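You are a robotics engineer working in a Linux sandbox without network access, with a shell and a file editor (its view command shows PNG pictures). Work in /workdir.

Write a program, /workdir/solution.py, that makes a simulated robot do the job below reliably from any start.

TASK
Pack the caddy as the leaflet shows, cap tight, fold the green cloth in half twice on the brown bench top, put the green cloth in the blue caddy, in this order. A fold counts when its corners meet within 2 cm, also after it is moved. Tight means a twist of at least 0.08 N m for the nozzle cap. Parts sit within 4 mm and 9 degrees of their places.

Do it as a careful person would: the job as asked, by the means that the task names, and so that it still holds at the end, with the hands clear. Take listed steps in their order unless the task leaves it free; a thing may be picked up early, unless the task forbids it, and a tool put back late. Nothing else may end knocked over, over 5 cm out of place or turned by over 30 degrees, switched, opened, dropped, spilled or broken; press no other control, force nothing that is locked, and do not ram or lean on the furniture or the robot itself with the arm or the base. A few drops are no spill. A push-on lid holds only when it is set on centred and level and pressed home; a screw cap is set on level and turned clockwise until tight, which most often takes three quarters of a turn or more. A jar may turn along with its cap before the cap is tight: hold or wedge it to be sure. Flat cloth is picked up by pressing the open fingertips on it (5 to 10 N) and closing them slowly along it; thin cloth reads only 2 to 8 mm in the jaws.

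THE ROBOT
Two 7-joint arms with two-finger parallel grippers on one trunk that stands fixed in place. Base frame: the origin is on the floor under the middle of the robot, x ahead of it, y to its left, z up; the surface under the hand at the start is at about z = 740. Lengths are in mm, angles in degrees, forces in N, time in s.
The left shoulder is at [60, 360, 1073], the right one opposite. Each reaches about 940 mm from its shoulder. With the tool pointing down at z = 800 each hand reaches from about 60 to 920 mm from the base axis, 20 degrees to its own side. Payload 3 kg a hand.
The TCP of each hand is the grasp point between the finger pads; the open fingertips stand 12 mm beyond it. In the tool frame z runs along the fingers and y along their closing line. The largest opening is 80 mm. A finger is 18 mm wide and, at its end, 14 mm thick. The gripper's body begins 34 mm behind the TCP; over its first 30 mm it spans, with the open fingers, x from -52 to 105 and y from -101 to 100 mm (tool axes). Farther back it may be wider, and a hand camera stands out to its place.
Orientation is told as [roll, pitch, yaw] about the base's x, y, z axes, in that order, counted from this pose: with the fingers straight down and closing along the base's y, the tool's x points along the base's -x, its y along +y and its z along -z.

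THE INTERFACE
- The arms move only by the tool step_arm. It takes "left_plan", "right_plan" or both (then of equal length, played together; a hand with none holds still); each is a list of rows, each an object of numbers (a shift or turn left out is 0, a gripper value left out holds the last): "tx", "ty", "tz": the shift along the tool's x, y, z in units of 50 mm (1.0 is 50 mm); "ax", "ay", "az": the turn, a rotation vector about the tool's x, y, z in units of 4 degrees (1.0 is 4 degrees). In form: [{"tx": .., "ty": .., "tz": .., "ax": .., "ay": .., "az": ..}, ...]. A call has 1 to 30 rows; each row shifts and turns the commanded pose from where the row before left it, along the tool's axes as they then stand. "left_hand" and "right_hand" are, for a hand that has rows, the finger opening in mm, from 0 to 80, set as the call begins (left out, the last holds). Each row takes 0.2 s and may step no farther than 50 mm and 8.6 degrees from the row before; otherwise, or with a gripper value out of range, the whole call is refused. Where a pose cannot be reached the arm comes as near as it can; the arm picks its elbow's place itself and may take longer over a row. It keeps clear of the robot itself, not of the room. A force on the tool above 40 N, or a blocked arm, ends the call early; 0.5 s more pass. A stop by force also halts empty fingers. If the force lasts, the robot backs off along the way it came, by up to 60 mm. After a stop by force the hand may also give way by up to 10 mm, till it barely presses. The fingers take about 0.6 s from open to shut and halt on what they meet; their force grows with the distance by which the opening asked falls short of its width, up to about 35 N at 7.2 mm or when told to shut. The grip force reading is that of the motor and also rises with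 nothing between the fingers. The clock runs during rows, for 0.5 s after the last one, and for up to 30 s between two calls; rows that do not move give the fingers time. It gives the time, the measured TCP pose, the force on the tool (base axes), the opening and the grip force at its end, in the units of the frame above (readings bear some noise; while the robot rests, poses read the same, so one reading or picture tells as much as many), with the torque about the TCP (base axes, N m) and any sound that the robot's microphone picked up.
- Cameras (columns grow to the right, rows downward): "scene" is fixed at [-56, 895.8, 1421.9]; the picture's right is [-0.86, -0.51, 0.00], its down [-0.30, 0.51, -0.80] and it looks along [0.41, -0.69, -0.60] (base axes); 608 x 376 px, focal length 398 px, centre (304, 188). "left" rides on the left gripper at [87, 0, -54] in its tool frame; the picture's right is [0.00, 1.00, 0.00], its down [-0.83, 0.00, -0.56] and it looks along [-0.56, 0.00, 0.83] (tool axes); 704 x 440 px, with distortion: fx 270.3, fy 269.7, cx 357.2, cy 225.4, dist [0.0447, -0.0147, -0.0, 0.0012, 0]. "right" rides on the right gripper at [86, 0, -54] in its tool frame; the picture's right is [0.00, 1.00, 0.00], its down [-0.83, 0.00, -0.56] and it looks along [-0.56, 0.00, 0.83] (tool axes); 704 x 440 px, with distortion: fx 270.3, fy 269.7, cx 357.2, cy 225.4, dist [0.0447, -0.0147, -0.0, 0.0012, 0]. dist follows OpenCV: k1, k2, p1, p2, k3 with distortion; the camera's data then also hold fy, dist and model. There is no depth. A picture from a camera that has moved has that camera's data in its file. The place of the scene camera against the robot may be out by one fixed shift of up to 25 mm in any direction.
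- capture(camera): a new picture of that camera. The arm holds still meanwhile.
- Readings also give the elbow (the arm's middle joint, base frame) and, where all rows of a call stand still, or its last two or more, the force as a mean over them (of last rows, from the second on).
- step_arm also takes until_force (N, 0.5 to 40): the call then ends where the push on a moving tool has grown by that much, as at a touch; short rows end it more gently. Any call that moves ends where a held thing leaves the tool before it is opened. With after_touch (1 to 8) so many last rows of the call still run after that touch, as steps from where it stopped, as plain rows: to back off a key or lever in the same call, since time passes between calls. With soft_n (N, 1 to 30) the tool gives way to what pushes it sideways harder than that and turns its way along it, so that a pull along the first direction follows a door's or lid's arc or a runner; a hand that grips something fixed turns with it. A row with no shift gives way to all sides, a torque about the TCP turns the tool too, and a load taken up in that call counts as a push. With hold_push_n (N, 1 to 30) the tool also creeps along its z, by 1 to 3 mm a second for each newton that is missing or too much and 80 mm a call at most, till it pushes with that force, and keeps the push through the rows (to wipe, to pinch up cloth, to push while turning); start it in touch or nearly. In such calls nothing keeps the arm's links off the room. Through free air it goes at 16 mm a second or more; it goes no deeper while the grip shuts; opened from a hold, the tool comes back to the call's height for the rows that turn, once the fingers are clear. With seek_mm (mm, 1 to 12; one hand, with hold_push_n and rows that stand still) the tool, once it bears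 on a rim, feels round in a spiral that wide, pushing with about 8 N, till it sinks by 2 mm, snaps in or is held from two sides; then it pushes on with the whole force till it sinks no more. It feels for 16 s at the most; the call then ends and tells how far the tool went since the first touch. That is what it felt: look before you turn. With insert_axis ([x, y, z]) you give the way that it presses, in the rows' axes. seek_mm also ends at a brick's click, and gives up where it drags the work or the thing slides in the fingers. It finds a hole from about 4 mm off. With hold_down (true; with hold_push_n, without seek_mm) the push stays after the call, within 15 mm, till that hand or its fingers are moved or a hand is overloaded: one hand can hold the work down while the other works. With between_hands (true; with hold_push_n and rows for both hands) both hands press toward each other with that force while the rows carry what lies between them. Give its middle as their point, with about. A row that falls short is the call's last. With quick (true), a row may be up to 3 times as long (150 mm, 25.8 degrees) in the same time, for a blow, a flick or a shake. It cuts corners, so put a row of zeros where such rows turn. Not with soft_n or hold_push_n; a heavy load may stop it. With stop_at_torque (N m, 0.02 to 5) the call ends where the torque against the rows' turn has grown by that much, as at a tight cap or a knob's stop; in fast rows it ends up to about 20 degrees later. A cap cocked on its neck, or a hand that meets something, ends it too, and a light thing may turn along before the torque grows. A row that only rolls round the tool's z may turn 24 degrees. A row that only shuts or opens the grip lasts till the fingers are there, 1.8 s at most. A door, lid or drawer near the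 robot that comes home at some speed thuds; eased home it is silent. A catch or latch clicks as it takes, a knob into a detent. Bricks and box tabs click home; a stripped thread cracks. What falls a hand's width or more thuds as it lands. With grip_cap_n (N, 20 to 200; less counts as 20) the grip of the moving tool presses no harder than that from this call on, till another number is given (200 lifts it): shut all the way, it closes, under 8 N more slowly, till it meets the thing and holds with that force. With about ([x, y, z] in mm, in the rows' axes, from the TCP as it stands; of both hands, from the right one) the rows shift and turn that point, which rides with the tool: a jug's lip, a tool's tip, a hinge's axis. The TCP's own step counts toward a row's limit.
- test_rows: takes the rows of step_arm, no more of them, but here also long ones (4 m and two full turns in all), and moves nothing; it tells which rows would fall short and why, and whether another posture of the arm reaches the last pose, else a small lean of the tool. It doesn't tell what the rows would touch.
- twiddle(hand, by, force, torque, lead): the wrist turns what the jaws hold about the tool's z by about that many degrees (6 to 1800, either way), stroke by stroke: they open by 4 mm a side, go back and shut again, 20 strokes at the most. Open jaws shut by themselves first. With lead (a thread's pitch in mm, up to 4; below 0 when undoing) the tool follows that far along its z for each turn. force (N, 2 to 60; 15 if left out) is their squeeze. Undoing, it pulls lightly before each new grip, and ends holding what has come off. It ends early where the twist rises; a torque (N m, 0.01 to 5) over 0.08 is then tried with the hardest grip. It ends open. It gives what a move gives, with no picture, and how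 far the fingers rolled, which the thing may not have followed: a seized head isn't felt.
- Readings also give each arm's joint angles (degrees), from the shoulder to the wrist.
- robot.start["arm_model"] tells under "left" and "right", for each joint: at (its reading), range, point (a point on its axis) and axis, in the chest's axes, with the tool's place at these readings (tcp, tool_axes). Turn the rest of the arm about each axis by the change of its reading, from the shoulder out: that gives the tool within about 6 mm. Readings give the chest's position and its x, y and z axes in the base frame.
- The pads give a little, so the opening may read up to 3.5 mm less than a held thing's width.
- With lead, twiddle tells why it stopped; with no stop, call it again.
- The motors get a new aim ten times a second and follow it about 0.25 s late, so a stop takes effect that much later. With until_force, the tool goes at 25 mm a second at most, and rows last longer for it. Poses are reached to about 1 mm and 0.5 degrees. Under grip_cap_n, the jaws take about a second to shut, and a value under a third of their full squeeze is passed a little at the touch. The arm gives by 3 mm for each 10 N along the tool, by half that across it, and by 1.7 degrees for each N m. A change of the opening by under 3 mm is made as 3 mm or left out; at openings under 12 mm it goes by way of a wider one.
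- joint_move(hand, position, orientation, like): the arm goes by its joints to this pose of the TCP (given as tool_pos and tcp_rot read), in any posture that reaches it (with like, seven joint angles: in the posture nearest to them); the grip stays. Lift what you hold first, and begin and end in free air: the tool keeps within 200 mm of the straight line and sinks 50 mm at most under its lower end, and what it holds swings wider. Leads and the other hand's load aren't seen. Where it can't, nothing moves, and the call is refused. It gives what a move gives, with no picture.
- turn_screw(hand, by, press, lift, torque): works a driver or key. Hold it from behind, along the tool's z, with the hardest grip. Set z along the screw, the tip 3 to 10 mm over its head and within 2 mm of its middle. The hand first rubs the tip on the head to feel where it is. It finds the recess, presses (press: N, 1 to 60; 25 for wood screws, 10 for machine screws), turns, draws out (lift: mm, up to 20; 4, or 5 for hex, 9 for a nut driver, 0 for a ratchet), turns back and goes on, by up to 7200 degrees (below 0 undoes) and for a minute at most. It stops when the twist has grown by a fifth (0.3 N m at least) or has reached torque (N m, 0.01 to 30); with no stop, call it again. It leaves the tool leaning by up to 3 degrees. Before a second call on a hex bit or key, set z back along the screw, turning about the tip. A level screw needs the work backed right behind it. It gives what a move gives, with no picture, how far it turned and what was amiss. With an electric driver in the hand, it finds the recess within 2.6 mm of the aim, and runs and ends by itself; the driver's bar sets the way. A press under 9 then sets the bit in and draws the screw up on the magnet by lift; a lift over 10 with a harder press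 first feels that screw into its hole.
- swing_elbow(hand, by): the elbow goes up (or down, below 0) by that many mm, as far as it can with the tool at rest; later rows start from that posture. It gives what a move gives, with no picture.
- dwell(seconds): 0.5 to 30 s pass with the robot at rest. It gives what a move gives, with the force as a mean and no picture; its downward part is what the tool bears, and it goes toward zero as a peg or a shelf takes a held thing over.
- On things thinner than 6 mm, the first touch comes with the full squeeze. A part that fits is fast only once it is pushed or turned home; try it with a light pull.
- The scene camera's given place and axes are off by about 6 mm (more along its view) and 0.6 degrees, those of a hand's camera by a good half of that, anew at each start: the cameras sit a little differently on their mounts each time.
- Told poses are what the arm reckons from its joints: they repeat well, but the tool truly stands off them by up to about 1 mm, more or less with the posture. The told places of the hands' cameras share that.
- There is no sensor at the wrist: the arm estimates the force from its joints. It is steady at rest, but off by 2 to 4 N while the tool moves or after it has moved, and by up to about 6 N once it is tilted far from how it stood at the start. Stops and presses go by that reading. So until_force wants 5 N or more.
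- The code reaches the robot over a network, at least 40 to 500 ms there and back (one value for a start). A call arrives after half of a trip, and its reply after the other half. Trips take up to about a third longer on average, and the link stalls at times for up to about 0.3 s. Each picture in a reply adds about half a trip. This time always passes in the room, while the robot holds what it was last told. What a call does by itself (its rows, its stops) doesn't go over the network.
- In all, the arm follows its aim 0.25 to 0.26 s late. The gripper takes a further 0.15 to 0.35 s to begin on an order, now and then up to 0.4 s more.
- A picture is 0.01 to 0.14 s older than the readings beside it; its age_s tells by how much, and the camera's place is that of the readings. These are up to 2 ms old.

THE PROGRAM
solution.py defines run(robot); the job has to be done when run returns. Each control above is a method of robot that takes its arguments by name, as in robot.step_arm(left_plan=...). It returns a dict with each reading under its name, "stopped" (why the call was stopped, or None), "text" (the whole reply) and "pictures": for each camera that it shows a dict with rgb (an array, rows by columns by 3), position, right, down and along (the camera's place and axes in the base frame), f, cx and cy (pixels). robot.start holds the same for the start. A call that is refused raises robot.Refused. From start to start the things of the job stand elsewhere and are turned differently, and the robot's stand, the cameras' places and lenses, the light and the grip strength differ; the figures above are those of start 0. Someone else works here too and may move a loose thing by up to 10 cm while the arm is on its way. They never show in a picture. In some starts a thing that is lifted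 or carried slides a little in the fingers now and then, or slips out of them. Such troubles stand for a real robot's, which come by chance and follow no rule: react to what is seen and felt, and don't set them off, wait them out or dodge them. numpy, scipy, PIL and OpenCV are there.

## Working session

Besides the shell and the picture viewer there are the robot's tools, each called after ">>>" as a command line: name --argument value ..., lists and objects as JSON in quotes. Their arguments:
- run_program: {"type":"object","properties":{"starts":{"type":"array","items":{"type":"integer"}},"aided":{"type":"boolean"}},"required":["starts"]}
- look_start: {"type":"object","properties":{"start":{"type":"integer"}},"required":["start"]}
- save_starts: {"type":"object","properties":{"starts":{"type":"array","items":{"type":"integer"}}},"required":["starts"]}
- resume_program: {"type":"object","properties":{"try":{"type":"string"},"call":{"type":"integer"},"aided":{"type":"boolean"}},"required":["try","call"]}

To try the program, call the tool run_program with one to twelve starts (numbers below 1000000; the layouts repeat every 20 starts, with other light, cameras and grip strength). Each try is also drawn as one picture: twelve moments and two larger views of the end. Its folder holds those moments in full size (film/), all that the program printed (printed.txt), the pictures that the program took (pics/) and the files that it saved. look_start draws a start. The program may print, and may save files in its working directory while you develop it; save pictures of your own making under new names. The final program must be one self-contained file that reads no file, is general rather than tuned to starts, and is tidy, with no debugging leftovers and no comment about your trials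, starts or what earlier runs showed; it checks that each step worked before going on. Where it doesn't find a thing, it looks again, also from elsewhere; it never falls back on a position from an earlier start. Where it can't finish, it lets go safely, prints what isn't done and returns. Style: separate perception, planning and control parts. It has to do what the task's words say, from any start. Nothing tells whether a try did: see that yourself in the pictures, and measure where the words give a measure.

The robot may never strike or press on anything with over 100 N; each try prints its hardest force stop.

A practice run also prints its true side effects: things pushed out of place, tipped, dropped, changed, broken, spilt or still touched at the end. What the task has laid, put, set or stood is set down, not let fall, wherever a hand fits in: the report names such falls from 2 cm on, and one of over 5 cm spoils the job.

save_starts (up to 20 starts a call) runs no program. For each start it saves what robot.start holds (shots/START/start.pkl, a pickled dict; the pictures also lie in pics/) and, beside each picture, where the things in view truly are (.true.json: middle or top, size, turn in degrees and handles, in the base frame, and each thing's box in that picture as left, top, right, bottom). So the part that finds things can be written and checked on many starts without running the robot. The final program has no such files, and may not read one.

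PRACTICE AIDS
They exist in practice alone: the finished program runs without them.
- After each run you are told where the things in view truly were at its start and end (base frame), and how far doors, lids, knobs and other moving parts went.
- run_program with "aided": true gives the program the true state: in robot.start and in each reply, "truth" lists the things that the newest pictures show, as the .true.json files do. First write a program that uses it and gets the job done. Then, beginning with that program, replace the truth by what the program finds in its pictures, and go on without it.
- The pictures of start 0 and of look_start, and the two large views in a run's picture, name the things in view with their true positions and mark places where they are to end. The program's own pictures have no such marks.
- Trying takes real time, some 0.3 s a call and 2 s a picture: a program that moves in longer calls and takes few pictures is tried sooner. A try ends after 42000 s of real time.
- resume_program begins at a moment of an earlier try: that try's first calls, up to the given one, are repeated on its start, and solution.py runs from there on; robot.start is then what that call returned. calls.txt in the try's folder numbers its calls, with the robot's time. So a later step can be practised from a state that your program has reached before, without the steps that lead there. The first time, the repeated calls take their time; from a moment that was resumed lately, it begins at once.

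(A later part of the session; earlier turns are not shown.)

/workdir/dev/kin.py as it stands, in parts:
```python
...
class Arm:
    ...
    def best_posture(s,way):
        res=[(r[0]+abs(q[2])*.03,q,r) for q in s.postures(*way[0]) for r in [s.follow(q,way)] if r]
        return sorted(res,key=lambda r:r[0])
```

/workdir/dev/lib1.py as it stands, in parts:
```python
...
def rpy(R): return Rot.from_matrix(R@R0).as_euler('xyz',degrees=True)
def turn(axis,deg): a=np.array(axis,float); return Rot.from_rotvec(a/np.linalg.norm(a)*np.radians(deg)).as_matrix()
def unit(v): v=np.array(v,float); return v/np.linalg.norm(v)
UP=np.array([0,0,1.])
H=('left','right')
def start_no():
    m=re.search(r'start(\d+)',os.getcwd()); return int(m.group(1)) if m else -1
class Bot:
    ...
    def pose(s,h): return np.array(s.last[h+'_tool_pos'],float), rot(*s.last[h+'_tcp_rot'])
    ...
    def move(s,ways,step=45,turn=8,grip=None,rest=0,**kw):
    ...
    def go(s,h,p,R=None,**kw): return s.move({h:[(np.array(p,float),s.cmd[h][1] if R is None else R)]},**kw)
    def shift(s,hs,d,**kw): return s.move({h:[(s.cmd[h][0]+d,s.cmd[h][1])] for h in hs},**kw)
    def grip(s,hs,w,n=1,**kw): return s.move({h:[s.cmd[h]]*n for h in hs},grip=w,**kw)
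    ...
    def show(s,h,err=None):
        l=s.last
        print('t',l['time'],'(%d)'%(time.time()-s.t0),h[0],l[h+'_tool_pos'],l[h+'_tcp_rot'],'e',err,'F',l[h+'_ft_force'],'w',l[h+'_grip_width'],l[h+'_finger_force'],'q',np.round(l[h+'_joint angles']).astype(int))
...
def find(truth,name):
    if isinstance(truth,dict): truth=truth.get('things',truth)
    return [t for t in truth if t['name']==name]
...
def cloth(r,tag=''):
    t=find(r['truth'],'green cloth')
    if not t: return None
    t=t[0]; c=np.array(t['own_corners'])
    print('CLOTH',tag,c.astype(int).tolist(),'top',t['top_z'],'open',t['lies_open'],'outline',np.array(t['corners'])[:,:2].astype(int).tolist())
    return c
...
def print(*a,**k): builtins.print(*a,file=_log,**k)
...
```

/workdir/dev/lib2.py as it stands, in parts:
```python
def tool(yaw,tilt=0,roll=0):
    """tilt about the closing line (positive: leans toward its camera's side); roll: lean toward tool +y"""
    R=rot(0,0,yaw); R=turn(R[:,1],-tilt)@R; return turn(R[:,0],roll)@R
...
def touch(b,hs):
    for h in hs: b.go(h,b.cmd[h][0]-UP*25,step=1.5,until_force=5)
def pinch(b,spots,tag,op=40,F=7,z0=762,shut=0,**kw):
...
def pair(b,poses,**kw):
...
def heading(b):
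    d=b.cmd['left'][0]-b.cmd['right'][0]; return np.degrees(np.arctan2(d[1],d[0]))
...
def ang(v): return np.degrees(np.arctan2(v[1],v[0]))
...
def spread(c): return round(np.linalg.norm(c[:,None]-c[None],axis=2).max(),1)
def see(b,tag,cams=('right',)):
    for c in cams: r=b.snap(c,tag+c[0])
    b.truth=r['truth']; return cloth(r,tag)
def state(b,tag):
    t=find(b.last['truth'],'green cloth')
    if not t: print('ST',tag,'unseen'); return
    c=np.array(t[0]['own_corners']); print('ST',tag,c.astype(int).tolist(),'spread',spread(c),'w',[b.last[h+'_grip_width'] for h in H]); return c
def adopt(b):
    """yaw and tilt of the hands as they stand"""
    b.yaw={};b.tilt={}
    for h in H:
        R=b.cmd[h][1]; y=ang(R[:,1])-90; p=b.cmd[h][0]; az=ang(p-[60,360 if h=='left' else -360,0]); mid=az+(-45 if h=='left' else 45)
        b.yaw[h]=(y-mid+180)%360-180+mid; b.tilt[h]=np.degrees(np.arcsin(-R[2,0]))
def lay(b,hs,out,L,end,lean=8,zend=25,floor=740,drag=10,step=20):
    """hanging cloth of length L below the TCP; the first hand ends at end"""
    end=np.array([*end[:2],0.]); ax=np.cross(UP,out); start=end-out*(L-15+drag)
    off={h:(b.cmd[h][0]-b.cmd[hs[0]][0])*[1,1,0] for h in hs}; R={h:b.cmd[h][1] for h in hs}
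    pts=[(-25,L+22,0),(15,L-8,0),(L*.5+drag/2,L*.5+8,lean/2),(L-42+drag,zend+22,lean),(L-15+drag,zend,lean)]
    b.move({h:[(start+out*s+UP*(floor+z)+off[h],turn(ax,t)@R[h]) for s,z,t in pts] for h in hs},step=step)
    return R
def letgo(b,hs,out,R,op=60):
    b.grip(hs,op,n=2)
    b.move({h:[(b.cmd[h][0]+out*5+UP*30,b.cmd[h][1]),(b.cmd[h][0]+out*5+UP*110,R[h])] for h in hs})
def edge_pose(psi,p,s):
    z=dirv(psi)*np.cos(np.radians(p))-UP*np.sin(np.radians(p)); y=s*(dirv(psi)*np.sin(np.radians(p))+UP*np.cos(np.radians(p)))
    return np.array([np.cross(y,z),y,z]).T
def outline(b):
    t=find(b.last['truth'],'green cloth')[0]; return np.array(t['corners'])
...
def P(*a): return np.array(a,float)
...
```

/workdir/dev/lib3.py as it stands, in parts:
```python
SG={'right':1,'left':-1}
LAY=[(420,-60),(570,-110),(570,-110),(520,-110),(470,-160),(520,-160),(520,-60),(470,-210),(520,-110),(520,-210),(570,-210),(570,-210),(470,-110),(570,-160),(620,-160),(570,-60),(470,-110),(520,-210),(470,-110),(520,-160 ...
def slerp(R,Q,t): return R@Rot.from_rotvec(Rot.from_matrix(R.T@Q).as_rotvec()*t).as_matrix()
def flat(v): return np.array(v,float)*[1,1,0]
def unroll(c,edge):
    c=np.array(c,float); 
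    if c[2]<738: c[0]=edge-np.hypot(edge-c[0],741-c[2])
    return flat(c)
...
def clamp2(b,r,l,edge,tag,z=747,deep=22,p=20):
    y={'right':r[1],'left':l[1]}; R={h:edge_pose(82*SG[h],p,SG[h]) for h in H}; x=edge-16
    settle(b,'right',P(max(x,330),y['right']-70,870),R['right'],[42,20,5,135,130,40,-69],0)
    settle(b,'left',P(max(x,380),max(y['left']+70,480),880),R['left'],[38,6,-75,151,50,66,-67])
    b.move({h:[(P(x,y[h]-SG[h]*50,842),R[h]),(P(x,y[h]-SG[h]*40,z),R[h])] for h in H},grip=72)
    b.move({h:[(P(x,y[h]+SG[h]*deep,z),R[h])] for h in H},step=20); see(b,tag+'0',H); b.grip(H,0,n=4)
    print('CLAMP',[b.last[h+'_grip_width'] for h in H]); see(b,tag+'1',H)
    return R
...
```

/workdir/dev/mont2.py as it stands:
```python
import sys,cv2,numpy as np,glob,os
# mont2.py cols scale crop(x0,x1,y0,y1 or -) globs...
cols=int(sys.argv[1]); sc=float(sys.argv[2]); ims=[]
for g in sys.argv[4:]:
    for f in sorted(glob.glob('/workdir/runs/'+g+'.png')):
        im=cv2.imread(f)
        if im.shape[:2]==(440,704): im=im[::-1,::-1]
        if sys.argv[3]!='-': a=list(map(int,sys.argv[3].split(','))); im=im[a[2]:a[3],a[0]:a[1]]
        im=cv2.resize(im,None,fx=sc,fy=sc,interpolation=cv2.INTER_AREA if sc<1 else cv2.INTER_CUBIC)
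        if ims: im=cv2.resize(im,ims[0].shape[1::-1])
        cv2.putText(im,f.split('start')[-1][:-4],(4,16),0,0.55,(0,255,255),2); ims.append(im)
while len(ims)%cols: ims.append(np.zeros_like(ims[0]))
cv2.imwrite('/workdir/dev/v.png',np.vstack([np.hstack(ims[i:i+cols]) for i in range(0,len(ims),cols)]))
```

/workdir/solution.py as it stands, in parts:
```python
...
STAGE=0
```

```bash
cd /workdir; cat > dev/e26.py <<'E'
SH={'left':P(60,360,0),'right':P(60,-360,0)}
def enter(b,h,way,q=None):
    if q is None:
        r=b.arm[h].best_posture(way); q=r[0][1]; print('plan',h,round(r[0][0],1),q.round().astype(int),'->',r[0][2][1][-1].round().astype(int))
    p,R=way[0]; b.last=b.r.joint_move(hand=h,position=p.tolist(),orientation=rpy(R).tolist(),like=q.tolist()); b.cmd[h]=b.pose(h); b.show(h,b.cmd[h][0]-p)
def park(b,h): enter(b,h,[(P(480,560,1000) if h=='left' else P(480,-120,1000),tool(0))])
def spin(b,s,e,T,y0,over=0):
    h='left' if min(np.linalg.norm(flat(v)-SH['left']) for v in (s,e))>=400 else 'right'
    o='left' if h=='right' else 'right'
    if b.cmd[o][0][2]<990: park(b,o)
    mid=ang(s-SH[h])+(-45 if h=='left' else 45); y0=(y0+T/2-mid+90)%180-90+mid-T/2
    m=P(min(max(s[0],e[0]),e[0]+55),e[1],0); To=T+np.sign(T)*over; n=int(abs(T)//15+1)
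    way=lambda z:[(P(*(s+(m-s)*k/n)[:2],z),tool(y0+To*k/n)) for k in range(1,n+1)]+[(P(e[0],e[1],z),tool(y0+T))]
    enter(b,h,[(P(s[0],s[1],820),tool(y0)),(P(s[0],s[1],764),tool(y0))]+way(756))
    b.move({h:[(P(s[0],s[1],764),tool(y0))]},grip=78)
    touch(b,[h]); z=b.cmd[h][0][2]
    b.move({h:[b.cmd[h]]*2+way(z)},step=14,hold_push_n=6)
    b.shift([h],UP*130); return h
def edge_way(edge,y,h,z=747):
    R=edge_pose(88*SG[h],20,SG[h]); x=edge-30
    return [(P(x,y-SG[h]*70,842),R),(P(x,y-SG[h]*62,z),R),(P(x,y,z),R)]
def fold_way(p0,R,h,pull):
    R1=tool(-90*SG[h],-45); R3=turn([0,1,0],-10)@R1
    return [(p0+[dx-pull,-SG[h]*3*k,dz],slerp(R,R1,k)) for dx,dz,k in [(0,82,0),(35,88,.3),(95,95,1),(170,120,1),(290,55,1),(350,18,1)]]+[(p0+[400-pull,0,18],R3),(p0+[350-pull,0,130],R3)]
def carry_way(p0,R,h,cx,y2):
    R1=tool(-90*SG[h],-45); R2=tool(-90*SG[h],-32 if h=='right' else -45)
    return [(p0+[dx,-SG[h]*3*k,dz],slerp(R,R1,k)) for dx,dz,k in [(0,82,0),(35,90,.3),(100,130,1),(160,245,1)]]+[(P(cx+x,y2,z),R2) for x,z in [(95,997),(108,951),(85,926),(25,860),(-30,802),(-55,778),(-95,778),(-100,810),(-40,900)]]
def choose(b,cx,cy,kind):
    best=None
    for yl in range(int(max(cy+390,250)),int(cy+540),25):
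        for pull in ((0,35,70) if kind=='fold' else (0,)):
            c=pull*.05
            for h in ('right','left'):
                w=edge_way(cx-175,yl-22 if h=='left' else yl-138,h)
                r=b.arm[h].best_posture(w+(fold_way(*w[-1],h,pull) if kind=='fold' else carry_way(*w[-1],h,cx,cy+47-SG[h]*61)))
                c+=r[0][0] if r else 999
                if c>900: break
            if best is None or c<best[0]: best=c,yl,pull
    print('CHOOSE',kind,best); return best[1:]
def clamp3(b,r,l,edge,tag,rest,z=747,deep=22):
    w={h:edge_way(edge,c[1]+SG[h]*deep,h,z) for h,c in (('right',r),('left',l))}
    for h in ('right','left'): enter(b,h,w[h]+rest(*w[h][-1],h))
    b.move({h:[w[h][1]] for h in H},grip=80,step=16)
    b.move({h:[w[h][2]] for h in H},step=20); see(b,tag+'0',H); b.grip(H,0,n=4)
    print('CLAMP',[b.last[h+'_grip_width'] for h in H]); see(b,tag+'1',H)
    return {h:rest(*w[h][-1],h) for h in H}
def probe(b,edge):
    b.strict=False
    for h,y in (('right',200),('left',480)):
        for psi in (88,82):
            R=edge_pose(psi*SG[h],20,SG[h]); x=edge-32
            enter(b,h,[(P(x,y,850),R),(P(x,y,747),R)]); b.go(h,P(x,y,747),step=10,until_force=8,grip=80)
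            b.go(h,b.cmd[h][0]+[25,0,0],step=1.5,until_force=5); print('PROBE+',h,psi,b.cmd[h][0]-[edge,0,0]); b.go(h,b.cmd[h][0]-[3,0,0])
            if edge<260 and h=='right': p=b.cmd[h][0]; b.go(h,p-[25,0,0],step=1.5,until_force=5); print('PROBE-',h,psi,b.cmd[h][0]-[edge,0,0]); b.go(h,(p+b.cmd[h][0])/2)
            b.shift([h],UP*110)
        park(b,h)
def run(robot):
    b=Bot(robot); adopt(b); n=start_no()//20; b.arm={h:Arm(robot.start,h) for h in H}
    cx,cy=LAY[start_no()%20]; edge=cx-175; OV=42
    if n==9: return probe(b,edge)
    own=lambda: np.array(find(b.last['truth'],'green cloth')[0]['own_corners'])
    near=lambda g: unroll(outline(b)[np.argmin(np.linalg.norm(flat(outline(b))-g,axis=1))],edge)
    xc=max(cx+10,520)
    if STAGE<1:
        A,B,C,D=cloth(robot.start); o=flat(A+B+C+D)/4; th=ang(C+D-A-B); T=(90-th) if th>0 else (-90-th)
        h=spin(b,o,P(xc,cy+410,0),T,th+90*(n%2),0); c=see(b,'a0',[h]); print('SIDES',np.linalg.norm(c-np.roll(c,1,0),axis=1),np.linalg.norm(c[:2]-c[2:],axis=1))
    if STAGE<2:
        A,B,C,D=map(flat,own()); o=(A+B+C+D)/4; u=unit(C+D-A-B); u*=np.sign(u[1]); th=ang(u); hw=np.linalg.norm(C+D-A-B)/4; S=20
        for h in H: enter(b,h,[(o-SG[h]*u*(hw-S)+UP*z,tool(th)) for z in (870,756,930)]); b.yaw[h]=th; b.tilt[h]=0
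        pinch(b,{'right':(o-u*(hw-S),th),'left':(o+u*(hw-S),th)},'a0',50,8)
        yk=cy+210; xa=xc+80; p=b.cmd['right'][0]; a=heading(b); L=162
        pair(b,[([p[0],p[1],740+L+25],a),([xa-L-30,yk+20,740+L+25],90)],step=30,rest=2)
        out=P(1,0,0); R=lay(b,H[::-1],out,L,[xa-10,yk+20]); letgo(b,H,out,R)
        A,B,C,D=see(b,'a2'); print('FOLD1',B-A,C-D)
    if STAGE<3:
        yl,pull=choose(b,cx,cy,'fold')
        A,B,C,D=map(flat,own()); u=unit(C+D-A-B); u*=np.sign(u[1]); s=(A+B+C+D)/4+np.cross(u,UP)*80; off=45 if edge<270 else 0
        h=spin(b,s-u*off,P(edge-OV+200+off,yl-80,0),180-ang(u),ang(u),4); see(b,'b',[h])
    if STAGE<4:
        yl,pull=choose(b,cx,cy,'fold')
        c=own(); i=np.argsort(c[:,0]); K=unroll(c[i[:2]].mean(0),edge); E=near(K+[0,158,0]); print('EDGE',K-[edge,0,0],E-[edge,yl,0],flat(c[i[2:]].mean(0))-K,'droop',c[i[:2],2])
        w=clamp3(b,K,E,edge,'c',lambda p,R,h:fold_way(p,R,h,pull)); hem=b.cmd['right'][0][0]-own()[i[:2],0].mean(); ins=b.cmd['right'][0][1]-own()[i[:2],1].mean(); print('hem',hem,'ins',ins)
        b.move({h:w[h][:5] for h in H},step=22); W=b.cmd['left'][0][1]-b.cmd['right'][0][1]; back=hem+[24,18,30][n%3]
        for k in range(2):
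            see(b,'d%d'%k,['left']); K2=flat(own()[i[2:]].mean(0)); E2=near(K2+[0,158,0]); u=unit(E2-K2); inw=np.cross(u,UP); th=ang(u)-90; print('far',K2,E2)
            if abs(th)>8: u=P(0,1,0); inw=P(1,0,0); th=0
            R1={h:tool(-90*SG[h]+th,-45) for h in H}
            b.move({h:[(K2+u*(ins-3+W*(h=='left'))-inw*(back+8*(k==0))+UP*(770 if k==0 else 765),R1[h])] for h in H},step=18,rest=1)
        see(b,'d2',['right']); b.grip(H,18,n=2); state(b,'open'); R3={h:turn(u,-10)@R1[h] for h in H}
        b.move({h:[(b.cmd[h][0]+inw*50,R3[h]),(b.cmd[h][0]+inw*50+UP*30,R3[h]),(b.cmd[h][0]+UP*130,R3[h])] for h in H},step=15)
        c=see(b,'d3',['right']); print('FOLD2',spread(c),(c-c[3])[:,:2].round().tolist(),i)
    if spread(own())>32: return
    if STAGE<5:
        yl,pull=choose(b,cx,cy,'carry')
        K=flat(own().mean(0)); E=near(K+[0,158,0]); u=unit(E-K); inw=np.cross(u,UP); s=(K+E)/2-inw*100; T=(270-ang(u))
        h=spin(b,s,P(edge-OV+100,yl-80,0),T,ang(u),3); see(b,'e',[h])
    K=unroll(own().mean(0),edge); E=near(K-[0,158,0]); print('EDGE',E-[edge,0,0],K-[edge,0,0],'spread',spread(own()),'droop',own()[:,2])
    w=clamp3(b,E,K,edge,'f',lambda p,R,h:carry_way(p,R,h,cx,cy+47-SG[h]*((K-E)[1]-38)/2),z=749); print('spread',spread(own()))
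    b.move({h:w[h][:5] for h in H},step=24,rest=2); see(b,'g0',['scene','left'])
    b.move({h:w[h][5:10] for h in H},step=20,rest=1)
    see(b,'g1',['left']); b.grip(['right'],18,n=2); b.grip(['left'],18,n=2)
    b.move({h:w[h][10:] for h in H},step=15)
    c=see(b,'g2',['left']); print('FINAL',spread(c),(c-[cx,cy+35,0]).tolist())
E
cat > build.sh <<'E'
#!/bin/bash
(cat dev/lib1.py dev/kin.py dev/lib2.py dev/lib3.py dev/$1.py; echo STAGE=${2:-0}) > solution.py; python3 -m py_compile solution.py
E
chmod +x build.sh; ./build.sh e26
```

```text
(no output)
```

>>> run_program --starts '[5,27,55,14,32,40,180,185]' --aided true

```text
start 5: the program ran to its end; ended at 121 s after 53 calls; force stops 0; side effects: none; picture: runs/031_start5/film.png
truly, at the start (base frame, mm): square bottle middle [686.0, -365.0, 795.0], turned -167.0 degrees; round brush middle [553.0, -370.0, 808.0], turned -90.0 degrees; flat pencil middle [507.0, -370.0, 806.0], turned -90.0 degrees; clamp pad middle [735.0, -253.0, 770.0], turned 56.0 degrees; clamp pad middle [360.0, -320.0, 770.0], turned -119.0 degrees; nozzle cap middle [609.0, -365.0, 755.0], turned -21.0 degrees; green cloth middle [602.0, 249.0, 741.0], its own corners [[359.0, 354.0, 741.0], [446.0, 45.0, 741.0], [835.0, 148.0, 741.0], [748.0, 458.0, 741.0]], 100% lying open; brown bench top top [695.0, 35.0, 740.0], turned -90.0 degrees; blue caddy top [520.0, -125.0, 746.0], turned -90.0 degrees; blue caddy middle [520.0, -160.0, 761.0], turned -90.0 degrees; green rib middle [471.0, -472.0, 761.0], turned -90.0 degrees; black rib middle [466.0, -509.0, 761.0], turned -90.0 degrees; red rib middle [477.0, -546.0, 761.0], turned -90.0 degrees; blue rib middle [469.0, -583.0, 761.0], turned -90.0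 degrees; tip block middle [663.0, -490.0, 760.0], turned -90.0 degrees; white rib middle [464.0, -620.0, 761.0], turned -90.0 degrees
truly, at the end (base frame, mm): square bottle middle [686.0, -365.0, 795.0], turned -167.0 degrees; round brush middle [553.0, -370.0, 808.0], turned -90.0 degrees; flat pencil middle [507.0, -370.0, 806.0], turned -90.0 degrees; clamp pad middle [735.0, -253.0, 770.0], turned 56.0 degrees; clamp pad middle [360.0, -320.0, 770.0], turned -119.0 degrees; nozzle cap middle [609.0, -365.0, 755.0], turned -21.0 degrees; green cloth middle [500.0, 119.0, 751.0], its own corners [[496.0, -11.0, 741.0], [638.0, 212.0, 741.0], [360.0, 109.0, 741.0], [367.0, 101.0, 742.0]], 39% lying open; brown bench top top [695.0, 35.0, 740.0], turned -90.0 degrees; blue caddy top [520.0, -125.0, 746.0], turned -90.0 degrees; blue caddy middle [520.0, -160.0, 761.0], turned -90.0 degrees; star knob middle [555.0, 580.0, 750.0], turned -90.0 degrees; iron weight middle [455.0, 575.0, 770.0], turned -90.0 degrees; leaflet middle [913.0, -180.0, 873.0], turned -94.0 degrees

start 27: the program ran to its end; ended at 83 s after 36 calls; force stops 0; side effects: wk cloth is still touched; picture: runs/031_start27/film.png
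truly, at the start (base frame, mm): square bottle middle [681.0, -424.0, 795.0], turned -179.0 degrees; round brush middle [503.0, -420.0, 808.0], turned -90.0 degrees; flat pencil middle [457.0, -420.0, 806.0], turned -90.0 degrees; clamp pad middle [312.0, -386.0, 770.0], turned -76.0 degrees; clamp pad middle [664.0, -269.0, 770.0], turned 138.0 degrees; nozzle cap middle [662.0, -332.0, 755.0], turned -161.0 degrees; green cloth middle [566.0, 160.0, 741.0], its own corners [[352.0, 316.0, 741.0], [369.0, -5.0, 741.0], [771.0, 11.0, 741.0], [755.0, 332.0, 741.0]], 100% lying open; brown bench top top [645.0, -15.0, 740.0], turned -90.0 degrees; blue caddy top [470.0, -175.0, 746.0], turned -90.0 degrees; blue caddy middle [470.0, -210.0, 761.0], turned -90.0 degrees; green rib middle [421.0, -522.0, 761.0], turned -90.0 degrees; black rib middle [416.0, -559.0, 761.0], turned -90.0 degrees; tip block middle [613.0, -540.0, 760.0], turned -90.0 degrees; red rib middle [427.0, -596.0, 761.0], turned -90.0 degrees; blue rib middle [419.0, -633.0, 761.0], turned -90.0 degrees; root block middle [628.0, -615.0, 757.0], turned -90.0 degrees
truly, at the end (base frame, mm): square bottle middle [681.0, -424.0, 795.0], turned -179.0 degrees; round brush middle [503.0, -420.0, 808.0], turned -90.0 degrees; flat pencil middle [457.0, -420.0, 806.0], turned -90.0 degrees; clamp pad middle [312.0, -386.0, 770.0], turned -76.0 degrees; clamp pad middle [664.0, -269.0, 770.0], turned 138.0 degrees; nozzle cap middle [662.0, -332.0, 755.0], turned -161.0 degrees; green cloth middle [464.0, 182.0, 746.0], its own corners [[624.0, 30.0, 741.0], [596.0, 52.0, 741.0], [270.0, 251.0, 765.0], [273.0, 207.0, 744.0]], 48% lying open; brown bench top top [645.0, -15.0, 740.0], turned -90.0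 degrees; blue caddy top [470.0, -175.0, 746.0], turned -90.0 degrees; iron weight middle [405.0, 525.0, 770.0], turned -90.0 degrees; star knob middle [505.0, 530.0, 750.0], turned -90.0 degrees; star knob middle [505.0, 605.0, 750.0], turned -90.0 degrees; upright c-clamp middle [620.0, 498.0, 793.0], turned -90.0 degrees; clamp screw middle [637.0, 498.0, 831.0], turned -90.0 degrees; upright c-clamp middle [620.0, 573.0, 793.0], turned -90.0 degrees

start 55: the program crashed; ended at 16 s after 7 calls; force stops 0; side effects: none; picture: runs/031_start55/film.png
truly, at the start (base frame, mm): square bottle middle [729.0, -273.0, 795.0], turned 113.0 degrees; round brush middle [603.0, -270.0, 808.0], turned -90.0 degrees; flat pencil middle [557.0, -270.0, 806.0], turned -90.0 degrees; clamp pad middle [422.0, -254.0, 770.0], turned -122.0 degrees; clamp pad middle [461.0, -320.0, 770.0], turned -52.0 degrees; nozzle cap middle [793.0, -132.0, 755.0], turned 25.0 degrees; green cloth middle [622.0, 318.0, 741.0], its own corners [[439.0, 509.0, 741.0], [398.0, 190.0, 741.0], [797.0, 135.0, 741.0], [838.0, 454.0, 741.0]], 100% lying open; brown bench top top [745.0, 135.0, 740.0], turned -90.0 degrees; blue caddy top [570.0, -25.0, 746.0], turned -90.0 degrees; green rib middle [521.0, -372.0, 761.0], turned -90.0 degrees; tip block middle [713.0, -390.0, 760.0], turned -90.0 degrees; black rib middle [516.0, -409.0, 761.0], turned -90.0 degrees; red rib middle [527.0, -446.0, 761.0], turned -90.0 degrees; blue caddy middle [570.0, -60.0, 761.0], turned -90.0 degrees; root block middle [728.0, -465.0, 757.0], turned -90.0 degrees; blue rib middle [519.0, -483.0, 761.0], turned -90.0 degrees
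truly, at the end (base frame, mm): square bottle middle [729.0, -273.0, 795.0], turned 113.0 degrees; round brush middle [603.0, -270.0, 808.0], turned -90.0 degrees; flat pencil middle [557.0, -270.0, 806.0], turned -90.0 degrees; clamp pad middle [422.0, -254.0, 770.0], turned -122.0 degrees; clamp pad middle [461.0, -320.0, 770.0], turned -52.0 degrees; nozzle cap middle [793.0, -132.0, 755.0], turned 25.0 degrees; green cloth middle [588.0, 342.0, 743.0], its own corners [[682.0, 570.0, 741.0], [384.0, 446.0, 741.0], [497.0, 124.0, 741.0], [793.0, 249.0, 741.0]], 87% lying open; brown bench top top [745.0, 135.0, 740.0], turned -90.0 degrees; blue caddy top [570.0, -25.0, 746.0], turned -90.0 degrees; iron weight middle [505.0, 675.0, 770.0], turned -90.0 degrees; star knob middle [605.0, 680.0, 750.0], turned -90.0 degrees; upright c-clamp middle [720.0, 648.0, 793.0], turned -90.0 degrees; clamp screw middle [737.0, 648.0, 831.0], turned -90.0 degrees; green rib middle [521.0, -372.0, 761.0], turned -90.0 degrees; star knob middle [605.0, 755.0, 750.0], turned -90.0 degrees; upright c-clamp middle [720.0, 723.0, 793.0], turned -90.0 degrees
Traceback (most recent call last):
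  File "solution.py", line 352, in run
    for h in H: enter(b,h,[(o-SG[h]*u*(hw-S)+UP*z,tool(th)) for z in (870,756,930)]); b.yaw[h]=th; b.tilt[h]=0
                ~~~~~^^^^^^^^^^^^^^^^^^^^^^^^^^^^^^^^^^^^^^^^^^^^^^^^^^^^^^^^^^^^^^^
  File "solution.py", line 287, in enter
    r=b.arm[h].best_posture(way); q=r[0][1]; print('plan',h,round(r[0][0],1),q.round().astype(int),'->',r[0][2][1][-1].round().astype(int))
                                    ~^^^
IndexError: list index out of range

start 14: the program ran to its end; ended at 94 s after 43 calls; force stops 1, the hardest at 40 N; side effects: wk cloth is still touched; picture: runs/031_start14/film.png
truly, at the start (base frame, mm): square bottle middle [821.0, -323.0, 795.0], turned -71.0 degrees; round brush middle [653.0, -370.0, 808.0], turned -90.0 degrees; flat pencil middle [607.0, -370.0, 806.0], turned -90.0 degrees; clamp pad middle [641.0, -409.0, 770.0], turned 3.0 degrees; clamp pad middle [469.0, -349.0, 770.0], turned 117.0 degrees; nozzle cap middle [748.0, -378.0, 755.0], turned -21.0 degrees; green cloth middle [668.0, 198.0, 741.0], its own corners [[478.0, 382.0, 741.0], [449.0, 62.0, 741.0], [850.0, 21.0, 741.0], [879.0, 342.0, 741.0]], 100% lying open; brown bench top top [795.0, 35.0, 740.0], turned -90.0 degrees; blue caddy top [620.0, -125.0, 746.0], turned -90.0 degrees; blue caddy middle [620.0, -160.0, 761.0], turned -90.0 degrees; green rib middle [571.0, -472.0, 761.0], turned -90.0 degrees; black rib middle [566.0, -509.0, 761.0], turned -90.0 degrees; red rib middle [576.0, -546.0, 761.0], turned -90.0 degrees; tip block middle [762.0, -491.0, 760.0], turned -90.0 degrees; blue rib middle [569.0, -583.0, 761.0], turned -90.0 degrees; white rib middle [564.0, -620.0, 761.0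], turned -90.0 degrees
truly, at the end (base frame, mm): square bottle middle [821.0, -323.0, 795.0], turned -71.0 degrees; round brush middle [653.0, -370.0, 808.0], turned -90.0 degrees; flat pencil middle [607.0, -370.0, 806.0], turned -90.0 degrees; clamp pad middle [641.0, -409.0, 770.0], turned 3.0 degrees; clamp pad middle [469.0, -349.0, 770.0], turned 117.0 degrees; nozzle cap middle [748.0, -378.0, 755.0], turned -21.0 degrees; green cloth middle [603.0, 82.0, 752.0], its own corners [[641.0, 34.0, 782.0], [630.0, 20.0, 804.0], [681.0, -23.0, 741.0], [689.0, 19.0, 741.0]], 29% lying open; brown bench top top [795.0, 35.0, 740.0], turned -90.0 degrees; blue caddy top [621.0, -147.0, 746.0], turned -90.0 degrees; blue caddy middle [620.0, -182.0, 761.0], turned -90.0 degrees; leaflet middle [986.0, -184.0, 873.0], turned -86.0 degrees

start 32: the program crashed; ended at 17 s after 7 calls; force stops 0; side effects: none; picture: runs/031_start32/film.png
truly, at the start (base frame, mm): square bottle middle [652.0, -299.0, 795.0], turned 121.0 degrees; round brush middle [503.0, -320.0, 808.0], turned -90.0 degrees; flat pencil middle [457.0, -320.0, 806.0], turned -90.0 degrees; clamp pad middle [412.0, -320.0, 775.0], turned -90.0 degrees; clamp pad middle [367.0, -320.0, 775.0], turned -90.0 degrees; nozzle cap middle [657.0, -206.0, 755.0], turned -156.0 degrees; green cloth middle [537.0, 325.0, 741.0], its own corners [[354.0, 515.0, 741.0], [314.0, 196.0, 741.0], [713.0, 142.0, 741.0], [752.0, 461.0, 741.0]], 100% lying open; brown bench top top [645.0, 85.0, 740.0], turned -90.0 degrees; blue caddy top [470.0, -75.0, 746.0], turned -90.0 degrees; blue caddy middle [470.0, -110.0, 761.0], turned -90.0 degrees; green rib middle [421.0, -422.0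, 761.0], turned -90.0 degrees; black rib middle [416.0, -459.0, 761.0], turned -90.0 degrees; tip block middle [612.0, -441.0, 760.0], turned -90.0 degrees; red rib middle [426.0, -496.0, 761.0], turned -90.0 degrees; blue rib middle [419.0, -533.0, 761.0], turned -90.0 degrees; root block middle [628.0, -515.0, 757.0], turned -90.0 degrees
truly, at the end (base frame, mm): square bottle middle [652.0, -299.0, 795.0], turned 121.0 degrees; round brush middle [503.0, -320.0, 808.0], turned -90.0 degrees; flat pencil middle [457.0, -320.0, 806.0], turned -90.0 degrees; clamp pad middle [412.0, -320.0, 775.0], turned -90.0 degrees; clamp pad middle [367.0, -320.0, 775.0], turned -90.0 degrees; nozzle cap middle [657.0, -206.0, 755.0], turned -156.0 degrees; green cloth middle [522.0, 298.0, 746.0], its own corners [[519.0, 535.0, 741.0], [305.0, 312.0, 741.0], [598.0, 82.0, 741.0], [661.0, 360.0, 741.0]], 72% lying open; brown bench top top [645.0, 85.0, 740.0], turned -90.0 degrees; blue caddy top [470.0, -75.0, 746.0], turned -90.0 degrees; iron weight middle [405.0, 625.0, 770.0], turned -90.0 degrees; star knob middle [505.0, 630.0, 750.0], turned -90.0 degrees; upright c-clamp middle [621.0, 598.0, 793.0], turned -90.0 degrees; clamp screw middle [637.0, 598.0, 831.0], turned -90.0 degrees; blue caddy middle [470.0, -110.0, 761.0], turned -90.0 degrees; green rib middle [421.0, -422.0, 761.0], turned -90.0 degrees; black rib middle [416.0, -459.0, 761.0], turned -90.0 degrees
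Traceback (most recent call last):
  File "solution.py", line 352, in run
    for h in H: enter(b,h,[(o-SG[h]*u*(hw-S)+UP*z,tool(th)) for z in (870,756,930)]); b.yaw[h]=th; b.tilt[h]=0
                ~~~~~^^^^^^^^^^^^^^^^^^^^^^^^^^^^^^^^^^^^^^^^^^^^^^^^^^^^^^^^^^^^^^^
  File "solution.py", line 287, in enter
    r=b.arm[h].best_posture(way); q=r[0][1]; print('plan',h,round(r[0][0],1),q.round().astype(int),'->',r[0][2][1][-1].round().astype(int))
                                    ~^^^
IndexError: list index out of range

start 40: the program crashed; ended at 58 s after 25 calls; force stops 0; side effects: none; picture: runs/031_start40/film.png
truly, at the start (base frame, mm): square bottle middle [741.0, -323.0, 795.0], turned -169.0 degrees; round brush middle [453.0, -270.0, 808.0], turned -90.0 degrees; flat pencil middle [407.0, -270.0, 806.0], turned -90.0 degrees; clamp pad middle [301.0, -324.0, 770.0], turned -11.0 degrees; clamp pad middle [604.0, -280.0, 770.0], turned -74.0 degrees; nozzle cap middle [601.0, -163.0, 755.0], turned -84.0 degrees; green cloth middle [484.0, 323.0, 741.0], its own corners [[299.0, 512.0, 741.0], [262.0, 192.0, 741.0], [662.0, 142.0, 741.0], [698.0, 462.0, 741.0]], 100% lying open; brown bench top top [595.0, 135.0, 740.0], turned -90.0 degrees; blue caddy top [420.0, -25.0, 746.0], turned -90.0 degrees; blue caddy middle [420.0, -60.0, 761.0], turned -90.0 degrees; leaflet middle [793.0, -24.0, 873.0], turned -90.0 degrees; tip block middle [563.0, -390.0, 760.0], turned -90.0 degrees; green rib middle [371.0, -372.0, 761.0], turned -90.0 degrees; black rib middle [366.0, -409.0, 761.0], turned -90.0 degrees; red rib middle [377.0, -446.0, 761.0], turned -90.0 degrees; root block middle [578.0, -465.0, 757.0], turned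 -90.0 degrees
truly, at the end (base frame, mm): square bottle middle [741.0, -323.0, 795.0], turned -169.0 degrees; round brush middle [453.0, -270.0, 808.0], turned -90.0 degrees; flat pencil middle [407.0, -270.0, 806.0], turned -90.0 degrees; clamp pad middle [301.0, -324.0, 770.0], turned -11.0 degrees; clamp pad middle [604.0, -280.0, 770.0], turned -74.0 degrees; nozzle cap middle [601.0, -163.0, 755.0], turned -84.0 degrees; green cloth middle [443.0, 315.0, 745.0], its own corners [[257.0, 370.0, 741.0], [257.0, 357.0, 741.0], [605.0, 206.0, 743.0], [595.0, 209.0, 741.0]], 45% lying open; brown bench top top [595.0, 135.0, 740.0], turned -90.0 degrees; blue caddy top [420.0, -25.0, 746.0], turned -90.0 degrees; clamp screw middle [587.0, 648.0, 831.0], turned -90.0 degrees; upright c-clamp middle [570.0, 648.0, 793.0], turned -90.0 degrees; star knob middle [455.0, 680.0, 750.0], turned -90.0 degrees; upright c-clamp middle [570.0, 723.0, 793.0], turned -90.0 degrees; iron weight middle [355.0, 675.0, 770.0], turned -90.0 degrees; star knob middle [455.0, 755.0, 750.0], turned -90.0 degrees; hold-down bar middle [495.0, 843.0, 748.0], turned -90.0 degrees
Traceback (most recent call last):
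  File "solution.py", line 365, in run
    w=clamp3(b,K,E,edge,'c',lambda p,R,h:fold_way(p,R,h,pull)); hem=b.cmd['right'][0][0]-own()[i[:2],0].mean(); ins=b.cmd['right'][0][1]-own()[i[:2],1].mean(); print('hem',hem,'ins',ins)
  File "solution.py", line 325, in clamp3
    for h in ('right','left'): enter(b,h,w[h]+rest(*w[h][-1],h))
                               ~~~~~^^^^^^^^^^^^^^^^^^^^^^^^^^^^
  File "solution.py", line 287, in enter
    r=b.arm[h].best_posture(way); q=r[0][1]; print('plan',h,round(r[0][0],1),q.round().astype(int),'->',r[0][2][1][-1].round().astype(int))
                                    ~^^^
IndexError: list index out of range

start 180: the program crashed; ended at 18 s after 7 calls; force stops 0; side effects: none; picture: runs/031_start180/film.png
truly, at the start (base frame, mm): square bottle middle [741.0, -323.0, 795.0], turned -169.0 degrees; round brush middle [453.0, -270.0, 808.0], turned -90.0 degrees; flat pencil middle [407.0, -270.0, 806.0], turned -90.0 degrees; clamp pad middle [301.0, -324.0, 770.0], turned -11.0 degrees; clamp pad middle [604.0, -280.0, 770.0], turned -74.0 degrees; nozzle cap middle [601.0, -163.0, 755.0], turned -84.0 degrees; green cloth middle [484.0, 323.0, 741.0], its own corners [[299.0, 512.0, 741.0], [262.0, 192.0, 741.0], [662.0, 142.0, 741.0], [698.0, 462.0, 741.0]], 100% lying open; brown bench top top [595.0, 135.0, 740.0], turned -90.0 degrees; blue caddy top [420.0, -25.0, 746.0], turned -90.0 degrees; tip block middle [563.0, -390.0, 760.0], turned -90.0 degrees; root block middle [578.0, -465.0, 757.0], turned -90.0 degrees; green rib middle [371.0, -372.0, 761.0], turned -90.0 degrees; black rib middle [366.0, -409.0, 761.0], turned -90.0 degrees; blue caddy middle [420.0, -60.0, 761.0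], turned -90.0 degrees; hinge bracket middle [548.0, -520.0, 754.0], turned -90.0 degrees; red rib middle [377.0, -446.0, 761.0], turned -90.0 degrees
truly, at the end (base frame, mm): square bottle middle [741.0, -323.0, 795.0], turned -169.0 degrees; round brush middle [453.0, -270.0, 808.0], turned -90.0 degrees; flat pencil middle [407.0, -270.0, 806.0], turned -90.0 degrees; clamp pad middle [301.0, -324.0, 770.0], turned -11.0 degrees; clamp pad middle [604.0, -280.0, 770.0], turned -74.0 degrees; nozzle cap middle [601.0, -163.0, 755.0], turned -84.0 degrees; green cloth middle [484.0, 323.0, 741.0], its own corners [[299.0, 512.0, 741.0], [262.0, 192.0, 741.0], [662.0, 142.0, 741.0], [698.0, 462.0, 741.0]], 100% lying open; brown bench top top [595.0, 135.0, 740.0], turned -90.0 degrees; blue caddy top [420.0, -25.0, 746.0], turned -90.0 degrees; blue caddy middle [420.0, -60.0, 761.0], turned -90.0 degrees; leaflet middle [793.0, -24.0, 873.0], turned -90.0 degrees; clamp screw middle [587.0, 648.0, 831.0], turned -90.0 degrees
Traceback (most recent call last):
  File "solution.py", line 343, in run
    if n==9: return probe(b,edge)
                    ~~~~~^^^^^^^^
  File "solution.py", line 335, in probe
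    enter(b,h,[(P(x,y,850),R),(P(x,y,747),R)]); b.go(h,P(x,y,747),step=10,until_force=8,grip=80)
    ~~~~~^^^^^^^^^^^^^^^^^^^^^^^^^^^^^^^^^^^^^
  File "solution.py", line 287, in enter
    r=b.arm[h].best_posture(way); q=r[0][1]; print('plan',h,round(r[0][0],1),q.round().astype(int),'->',r[0][2][1][-1].round().astype(int))
                                    ~^^^
IndexError: list index out of range

start 185: the program crashed; ended at 0 s after 1 calls; force stops 0; side effects: none; picture: runs/031_start185/film.png
truly, at the start (base frame, mm): square bottle middle [686.0, -365.0, 795.0], turned -167.0 degrees; round brush middle [553.0, -370.0, 808.0], turned -90.0 degrees; flat pencil middle [507.0, -370.0, 806.0], turned -90.0 degrees; clamp pad middle [735.0, -253.0, 770.0], turned 56.0 degrees; clamp pad middle [360.0, -320.0, 770.0], turned -119.0 degrees; nozzle cap middle [609.0, -365.0, 755.0], turned -21.0 degrees; green cloth middle [602.0, 249.0, 741.0], its own corners [[359.0, 354.0, 741.0], [446.0, 45.0, 741.0], [835.0, 148.0, 741.0], [748.0, 458.0, 741.0]], 100% lying open; brown bench top top [695.0, 35.0, 740.0], turned -90.0 degrees; blue caddy top [520.0, -125.0, 746.0], turned -90.0 degrees; blue caddy middle [520.0, -160.0, 761.0], turned -90.0 degrees; green rib middle [471.0, -472.0, 761.0], turned -90.0 degrees; black rib middle [466.0, -509.0, 761.0], turned -90.0 degrees; tip block middle [663.0, -490.0, 760.0], turned -90.0 degrees; red rib middle [477.0, -546.0, 761.0], turned -90.0 degrees; blue rib middle [469.0, -583.0, 761.0], turned -90.0 degrees; root block middle [678.0, -565.0, 757.0], turned -90.0 degrees
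truly, at the end (base frame, mm): square bottle middle [686.0, -365.0, 795.0], turned -167.0 degrees; round brush middle [553.0, -370.0, 808.0], turned -90.0 degrees; flat pencil middle [507.0, -370.0, 806.0], turned -90.0 degrees; clamp pad middle [735.0, -253.0, 770.0], turned 56.0 degrees; clamp pad middle [360.0, -320.0, 770.0], turned -119.0 degrees; nozzle cap middle [609.0, -365.0, 755.0], turned -21.0 degrees; green cloth middle [602.0, 249.0, 741.0], its own corners [[359.0, 354.0, 741.0], [446.0, 45.0, 741.0], [835.0, 148.0, 741.0], [748.0, 458.0, 741.0]], 100% lying open; brown bench top top [695.0, 35.0, 740.0], turned -90.0 degrees; blue caddy top [520.0, -125.0, 746.0], turned -90.0 degrees; blue caddy middle [520.0, -160.0, 761.0], turned -90.0 degrees; green rib middle [471.0, -472.0, 761.0], turned -90.0 degrees; black rib middle [466.0, -509.0, 761.0], turned -90.0 degrees; tip block middle [663.0, -490.0, 760.0], turned -90.0 degrees; red rib middle [477.0, -546.0, 761.0], turned -90.0 degrees; blue rib middle [469.0, -583.0, 761.0], turned -90.0 degrees; root block middle [678.0, -565.0, 757.0], turned -90.0 degrees
Traceback (most recent call last):
  File "solution.py", line 343, in run
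    if n==9: return probe(b,edge)
                    ~~~~~^^^^^^^^
  File "solution.py", line 335, in probe
    enter(b,h,[(P(x,y,850),R),(P(x,y,747),R)]); b.go(h,P(x,y,747),step=10,until_force=8,grip=80)
    ~~~~~^^^^^^^^^^^^^^^^^^^^^^^^^^^^^^^^^^^^^
  File "solution.py", line 288, in enter
    p,R=way[0]; b.last=b.r.joint_move(hand=h,position=p.tolist(),orientation=rpy(R).tolist(),like=q.tolist()); b.cmd[h]=b.pose(h); b.show(h,b.cmd[h][0]-p)
                       ~~~~~~~~~~~~~~^^^^^^^^^^^^^^^^^^^^^^^^^^^^^^^^^^^^^^^^^^^^^^^^^^^^^^^^^^^^^^^^^^^^^^^^
Refused: it found no way there; nothing moved
```

```bash
cd /workdir; for s in 5 27 55 14 32 40 180; do echo == $s; grep -E 'CLOTH a|SIDES|FOLD|PROBE|EDGE|CLAMP|hem|STOP.*40|TXT|CHOOSE|PINCH' runs/031_start$s/log.txt | cut -c1-170; done; python3 dev/mont2.py 3 0.6 - '031_start*/a0[lr]' 
```

```text
== 5
CLOTH a0 [[357, 62, 741], [635, 32, 741], [720, 418, 741], [403, 462, 741]] top 771.0 open 0.96 outline [[357, 62], [635, 32], [720, 418], [403, 462]]
SIDES [402.6 279.6 395.2 320. ] [508.4 488.6]
PINCH a0 [0.0, 2.8]
PINCH again [0.0, 2.4]
PINCH again [0.0, 2.4]
CLOTH a2 [[344, 168, 741], [627, 220, 741], [470, 468, 741], [463, 458, 741]] top 793.0 open 0.44 outline [[344, 168], [627, 220], [618, 453], [470, 468]]
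FOLD1 [283.  52.   0.] [ 7. 10.  0.]
CHOOSE fold (np.float64(9.430878363896964), 250, 0)
CHOOSE fold (np.float64(9.430878363896964), 250, 0)
EDGE [ 18.5 105.    0. ] [67.  0.  0.] [202.5  -4.5   0. ] droop [741. 741.]
CLAMP [0.0, 0.0]
hem -48.5 ins 22.0
FOLD2 296.5 [[129.0, -112.0], [271.0, 111.0], [-7.0, 8.0], [0.0, 0.0]] [2 3 0 1]
== 27
CLOTH a0 [[321, 196, 741], [545, -31, 741], [732, 322, 741], [475, 430, 741]] top 770.0 open 0.82 outline [[321, 196], [545, -31], [732, 322], [475, 430]]
SIDES [280.1 318.9 399.5 278.8] [429.9 466.3]
PINCH a0 [3.2, 2.8]
CLOTH a2 [[464, -57, 741], [475, -10, 741], [472, 364, 741], [427, 336, 741]] top 779.0 open 0.48 outline [[464, -57], [579, -1], [600, 342], [427, 336]]
FOLD1 [11. 47.  0.] [45. 28.  0.]
CHOOSE fold (np.float64(21.369999397606595), 300, 0)
CHOOSE fold (np.float64(21.369999397606595), 300, 0)
EDGE [-24.3 224.    0. ] [58. 52.  0.] [ 339.3 -183.     0. ] droop [737. 738.]
CLAMP [0.0, 1.6]
hem -10.5 ins 19.5
   TXT ["left hand out of reach, approached as far as the arm can: row 1 (row 1: the arm would meet the robot's body; short by 15.0 mm and 0.0 degrees)"]
== 55
CLOTH a0 [[682, 570, 741], [384, 446, 741], [497, 124, 741], [793, 249, 741]] top 767.0 open 0.87 outline [[384, 446], [497, 124], [793, 249], [682, 570]]
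SIDES [339.6 322.8 341.3 321.3] [482.8 454. ]
== 14
CLOTH a0 [[774, 460, 741], [454, 424, 741], [531, 29, 741], [825, 151, 741]] top 770.0 open 0.93 outline [[454, 424], [531, 29], [825, 151], [774, 460]]
SIDES [313.2 322.  402.4 318.3] [494.8 460.6]
PINCH a0 [0.0, 2.8]
PINCH again [9.4, 2.8]
CLOTH a2 [[591, 417, 741], [560, 424, 741], [543, 23, 741], [586, 41, 741]] top 764.0 open 0.53 outline [[560, 424], [543, 23], [716, 29], [715, 401]]
FOLD1 [-31.   7.   0.] [-43. -18.   0.]
CHOOSE fold (np.float64(8.96393418122111), 250, 70)
CHOOSE fold (np.float64(8.96393418122111), 250, 70)
EDGE [-31.2 112.5   0. ] [ 3. -1.  0.] [ 258.2 -109.     0. ] droop [719. 723.]
CLAMP [0.0, 2.4]
hem 2.0 ins 17.0
   STOP stopped in row 8 (right hand): the force on the tool passed its limit at 40 N (the readings are from after the stop); the commanded pose is now the me
== 32
CLOTH a0 [[519, 535, 741], [305, 312, 741], [598, 82, 741], [661, 360, 741]] top 774.0 open 0.72 outline [[305, 312], [598, 82], [663, 343], [519, 535]]
SIDES [225.4 309.1 372.5 285. ] [459.8 359.2]
== 40
CLOTH a0 [[629, 580, 741], [319, 502, 741], [446, 122, 741], [732, 267, 741]] top 764.0 open 0.95 outline [[319, 502], [446, 122], [732, 267], [629, 580]]
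SIDES [329.5 319.7 400.7 320.7] [493.2 475.2]
PINCH a0 [2.8, 2.8]
CLOTH a2 [[452, 532, 741], [445, 525, 741], [449, 125, 741], [450, 140, 741]] top 759.0 open 0.5 outline [[445, 525], [449, 125], [607, 136], [601, 509]]
FOLD1 [-7. -7.  0.] [ -1. -15.   0.]
CHOOSE fold (np.float64(56.81384622486948), 380, 0)
CHOOSE fold (np.float64(56.81384622486948), 380, 0)
EDGE [ 12.  363.5   0. ] [127.  85.   0.] [ 343. -156.    0.] droop [741. 741.]
== 180
PROBE+ right 88 [-30.4 200.  747.2]
PROBE- right 88 [-41.9 199.9 747. ]
```

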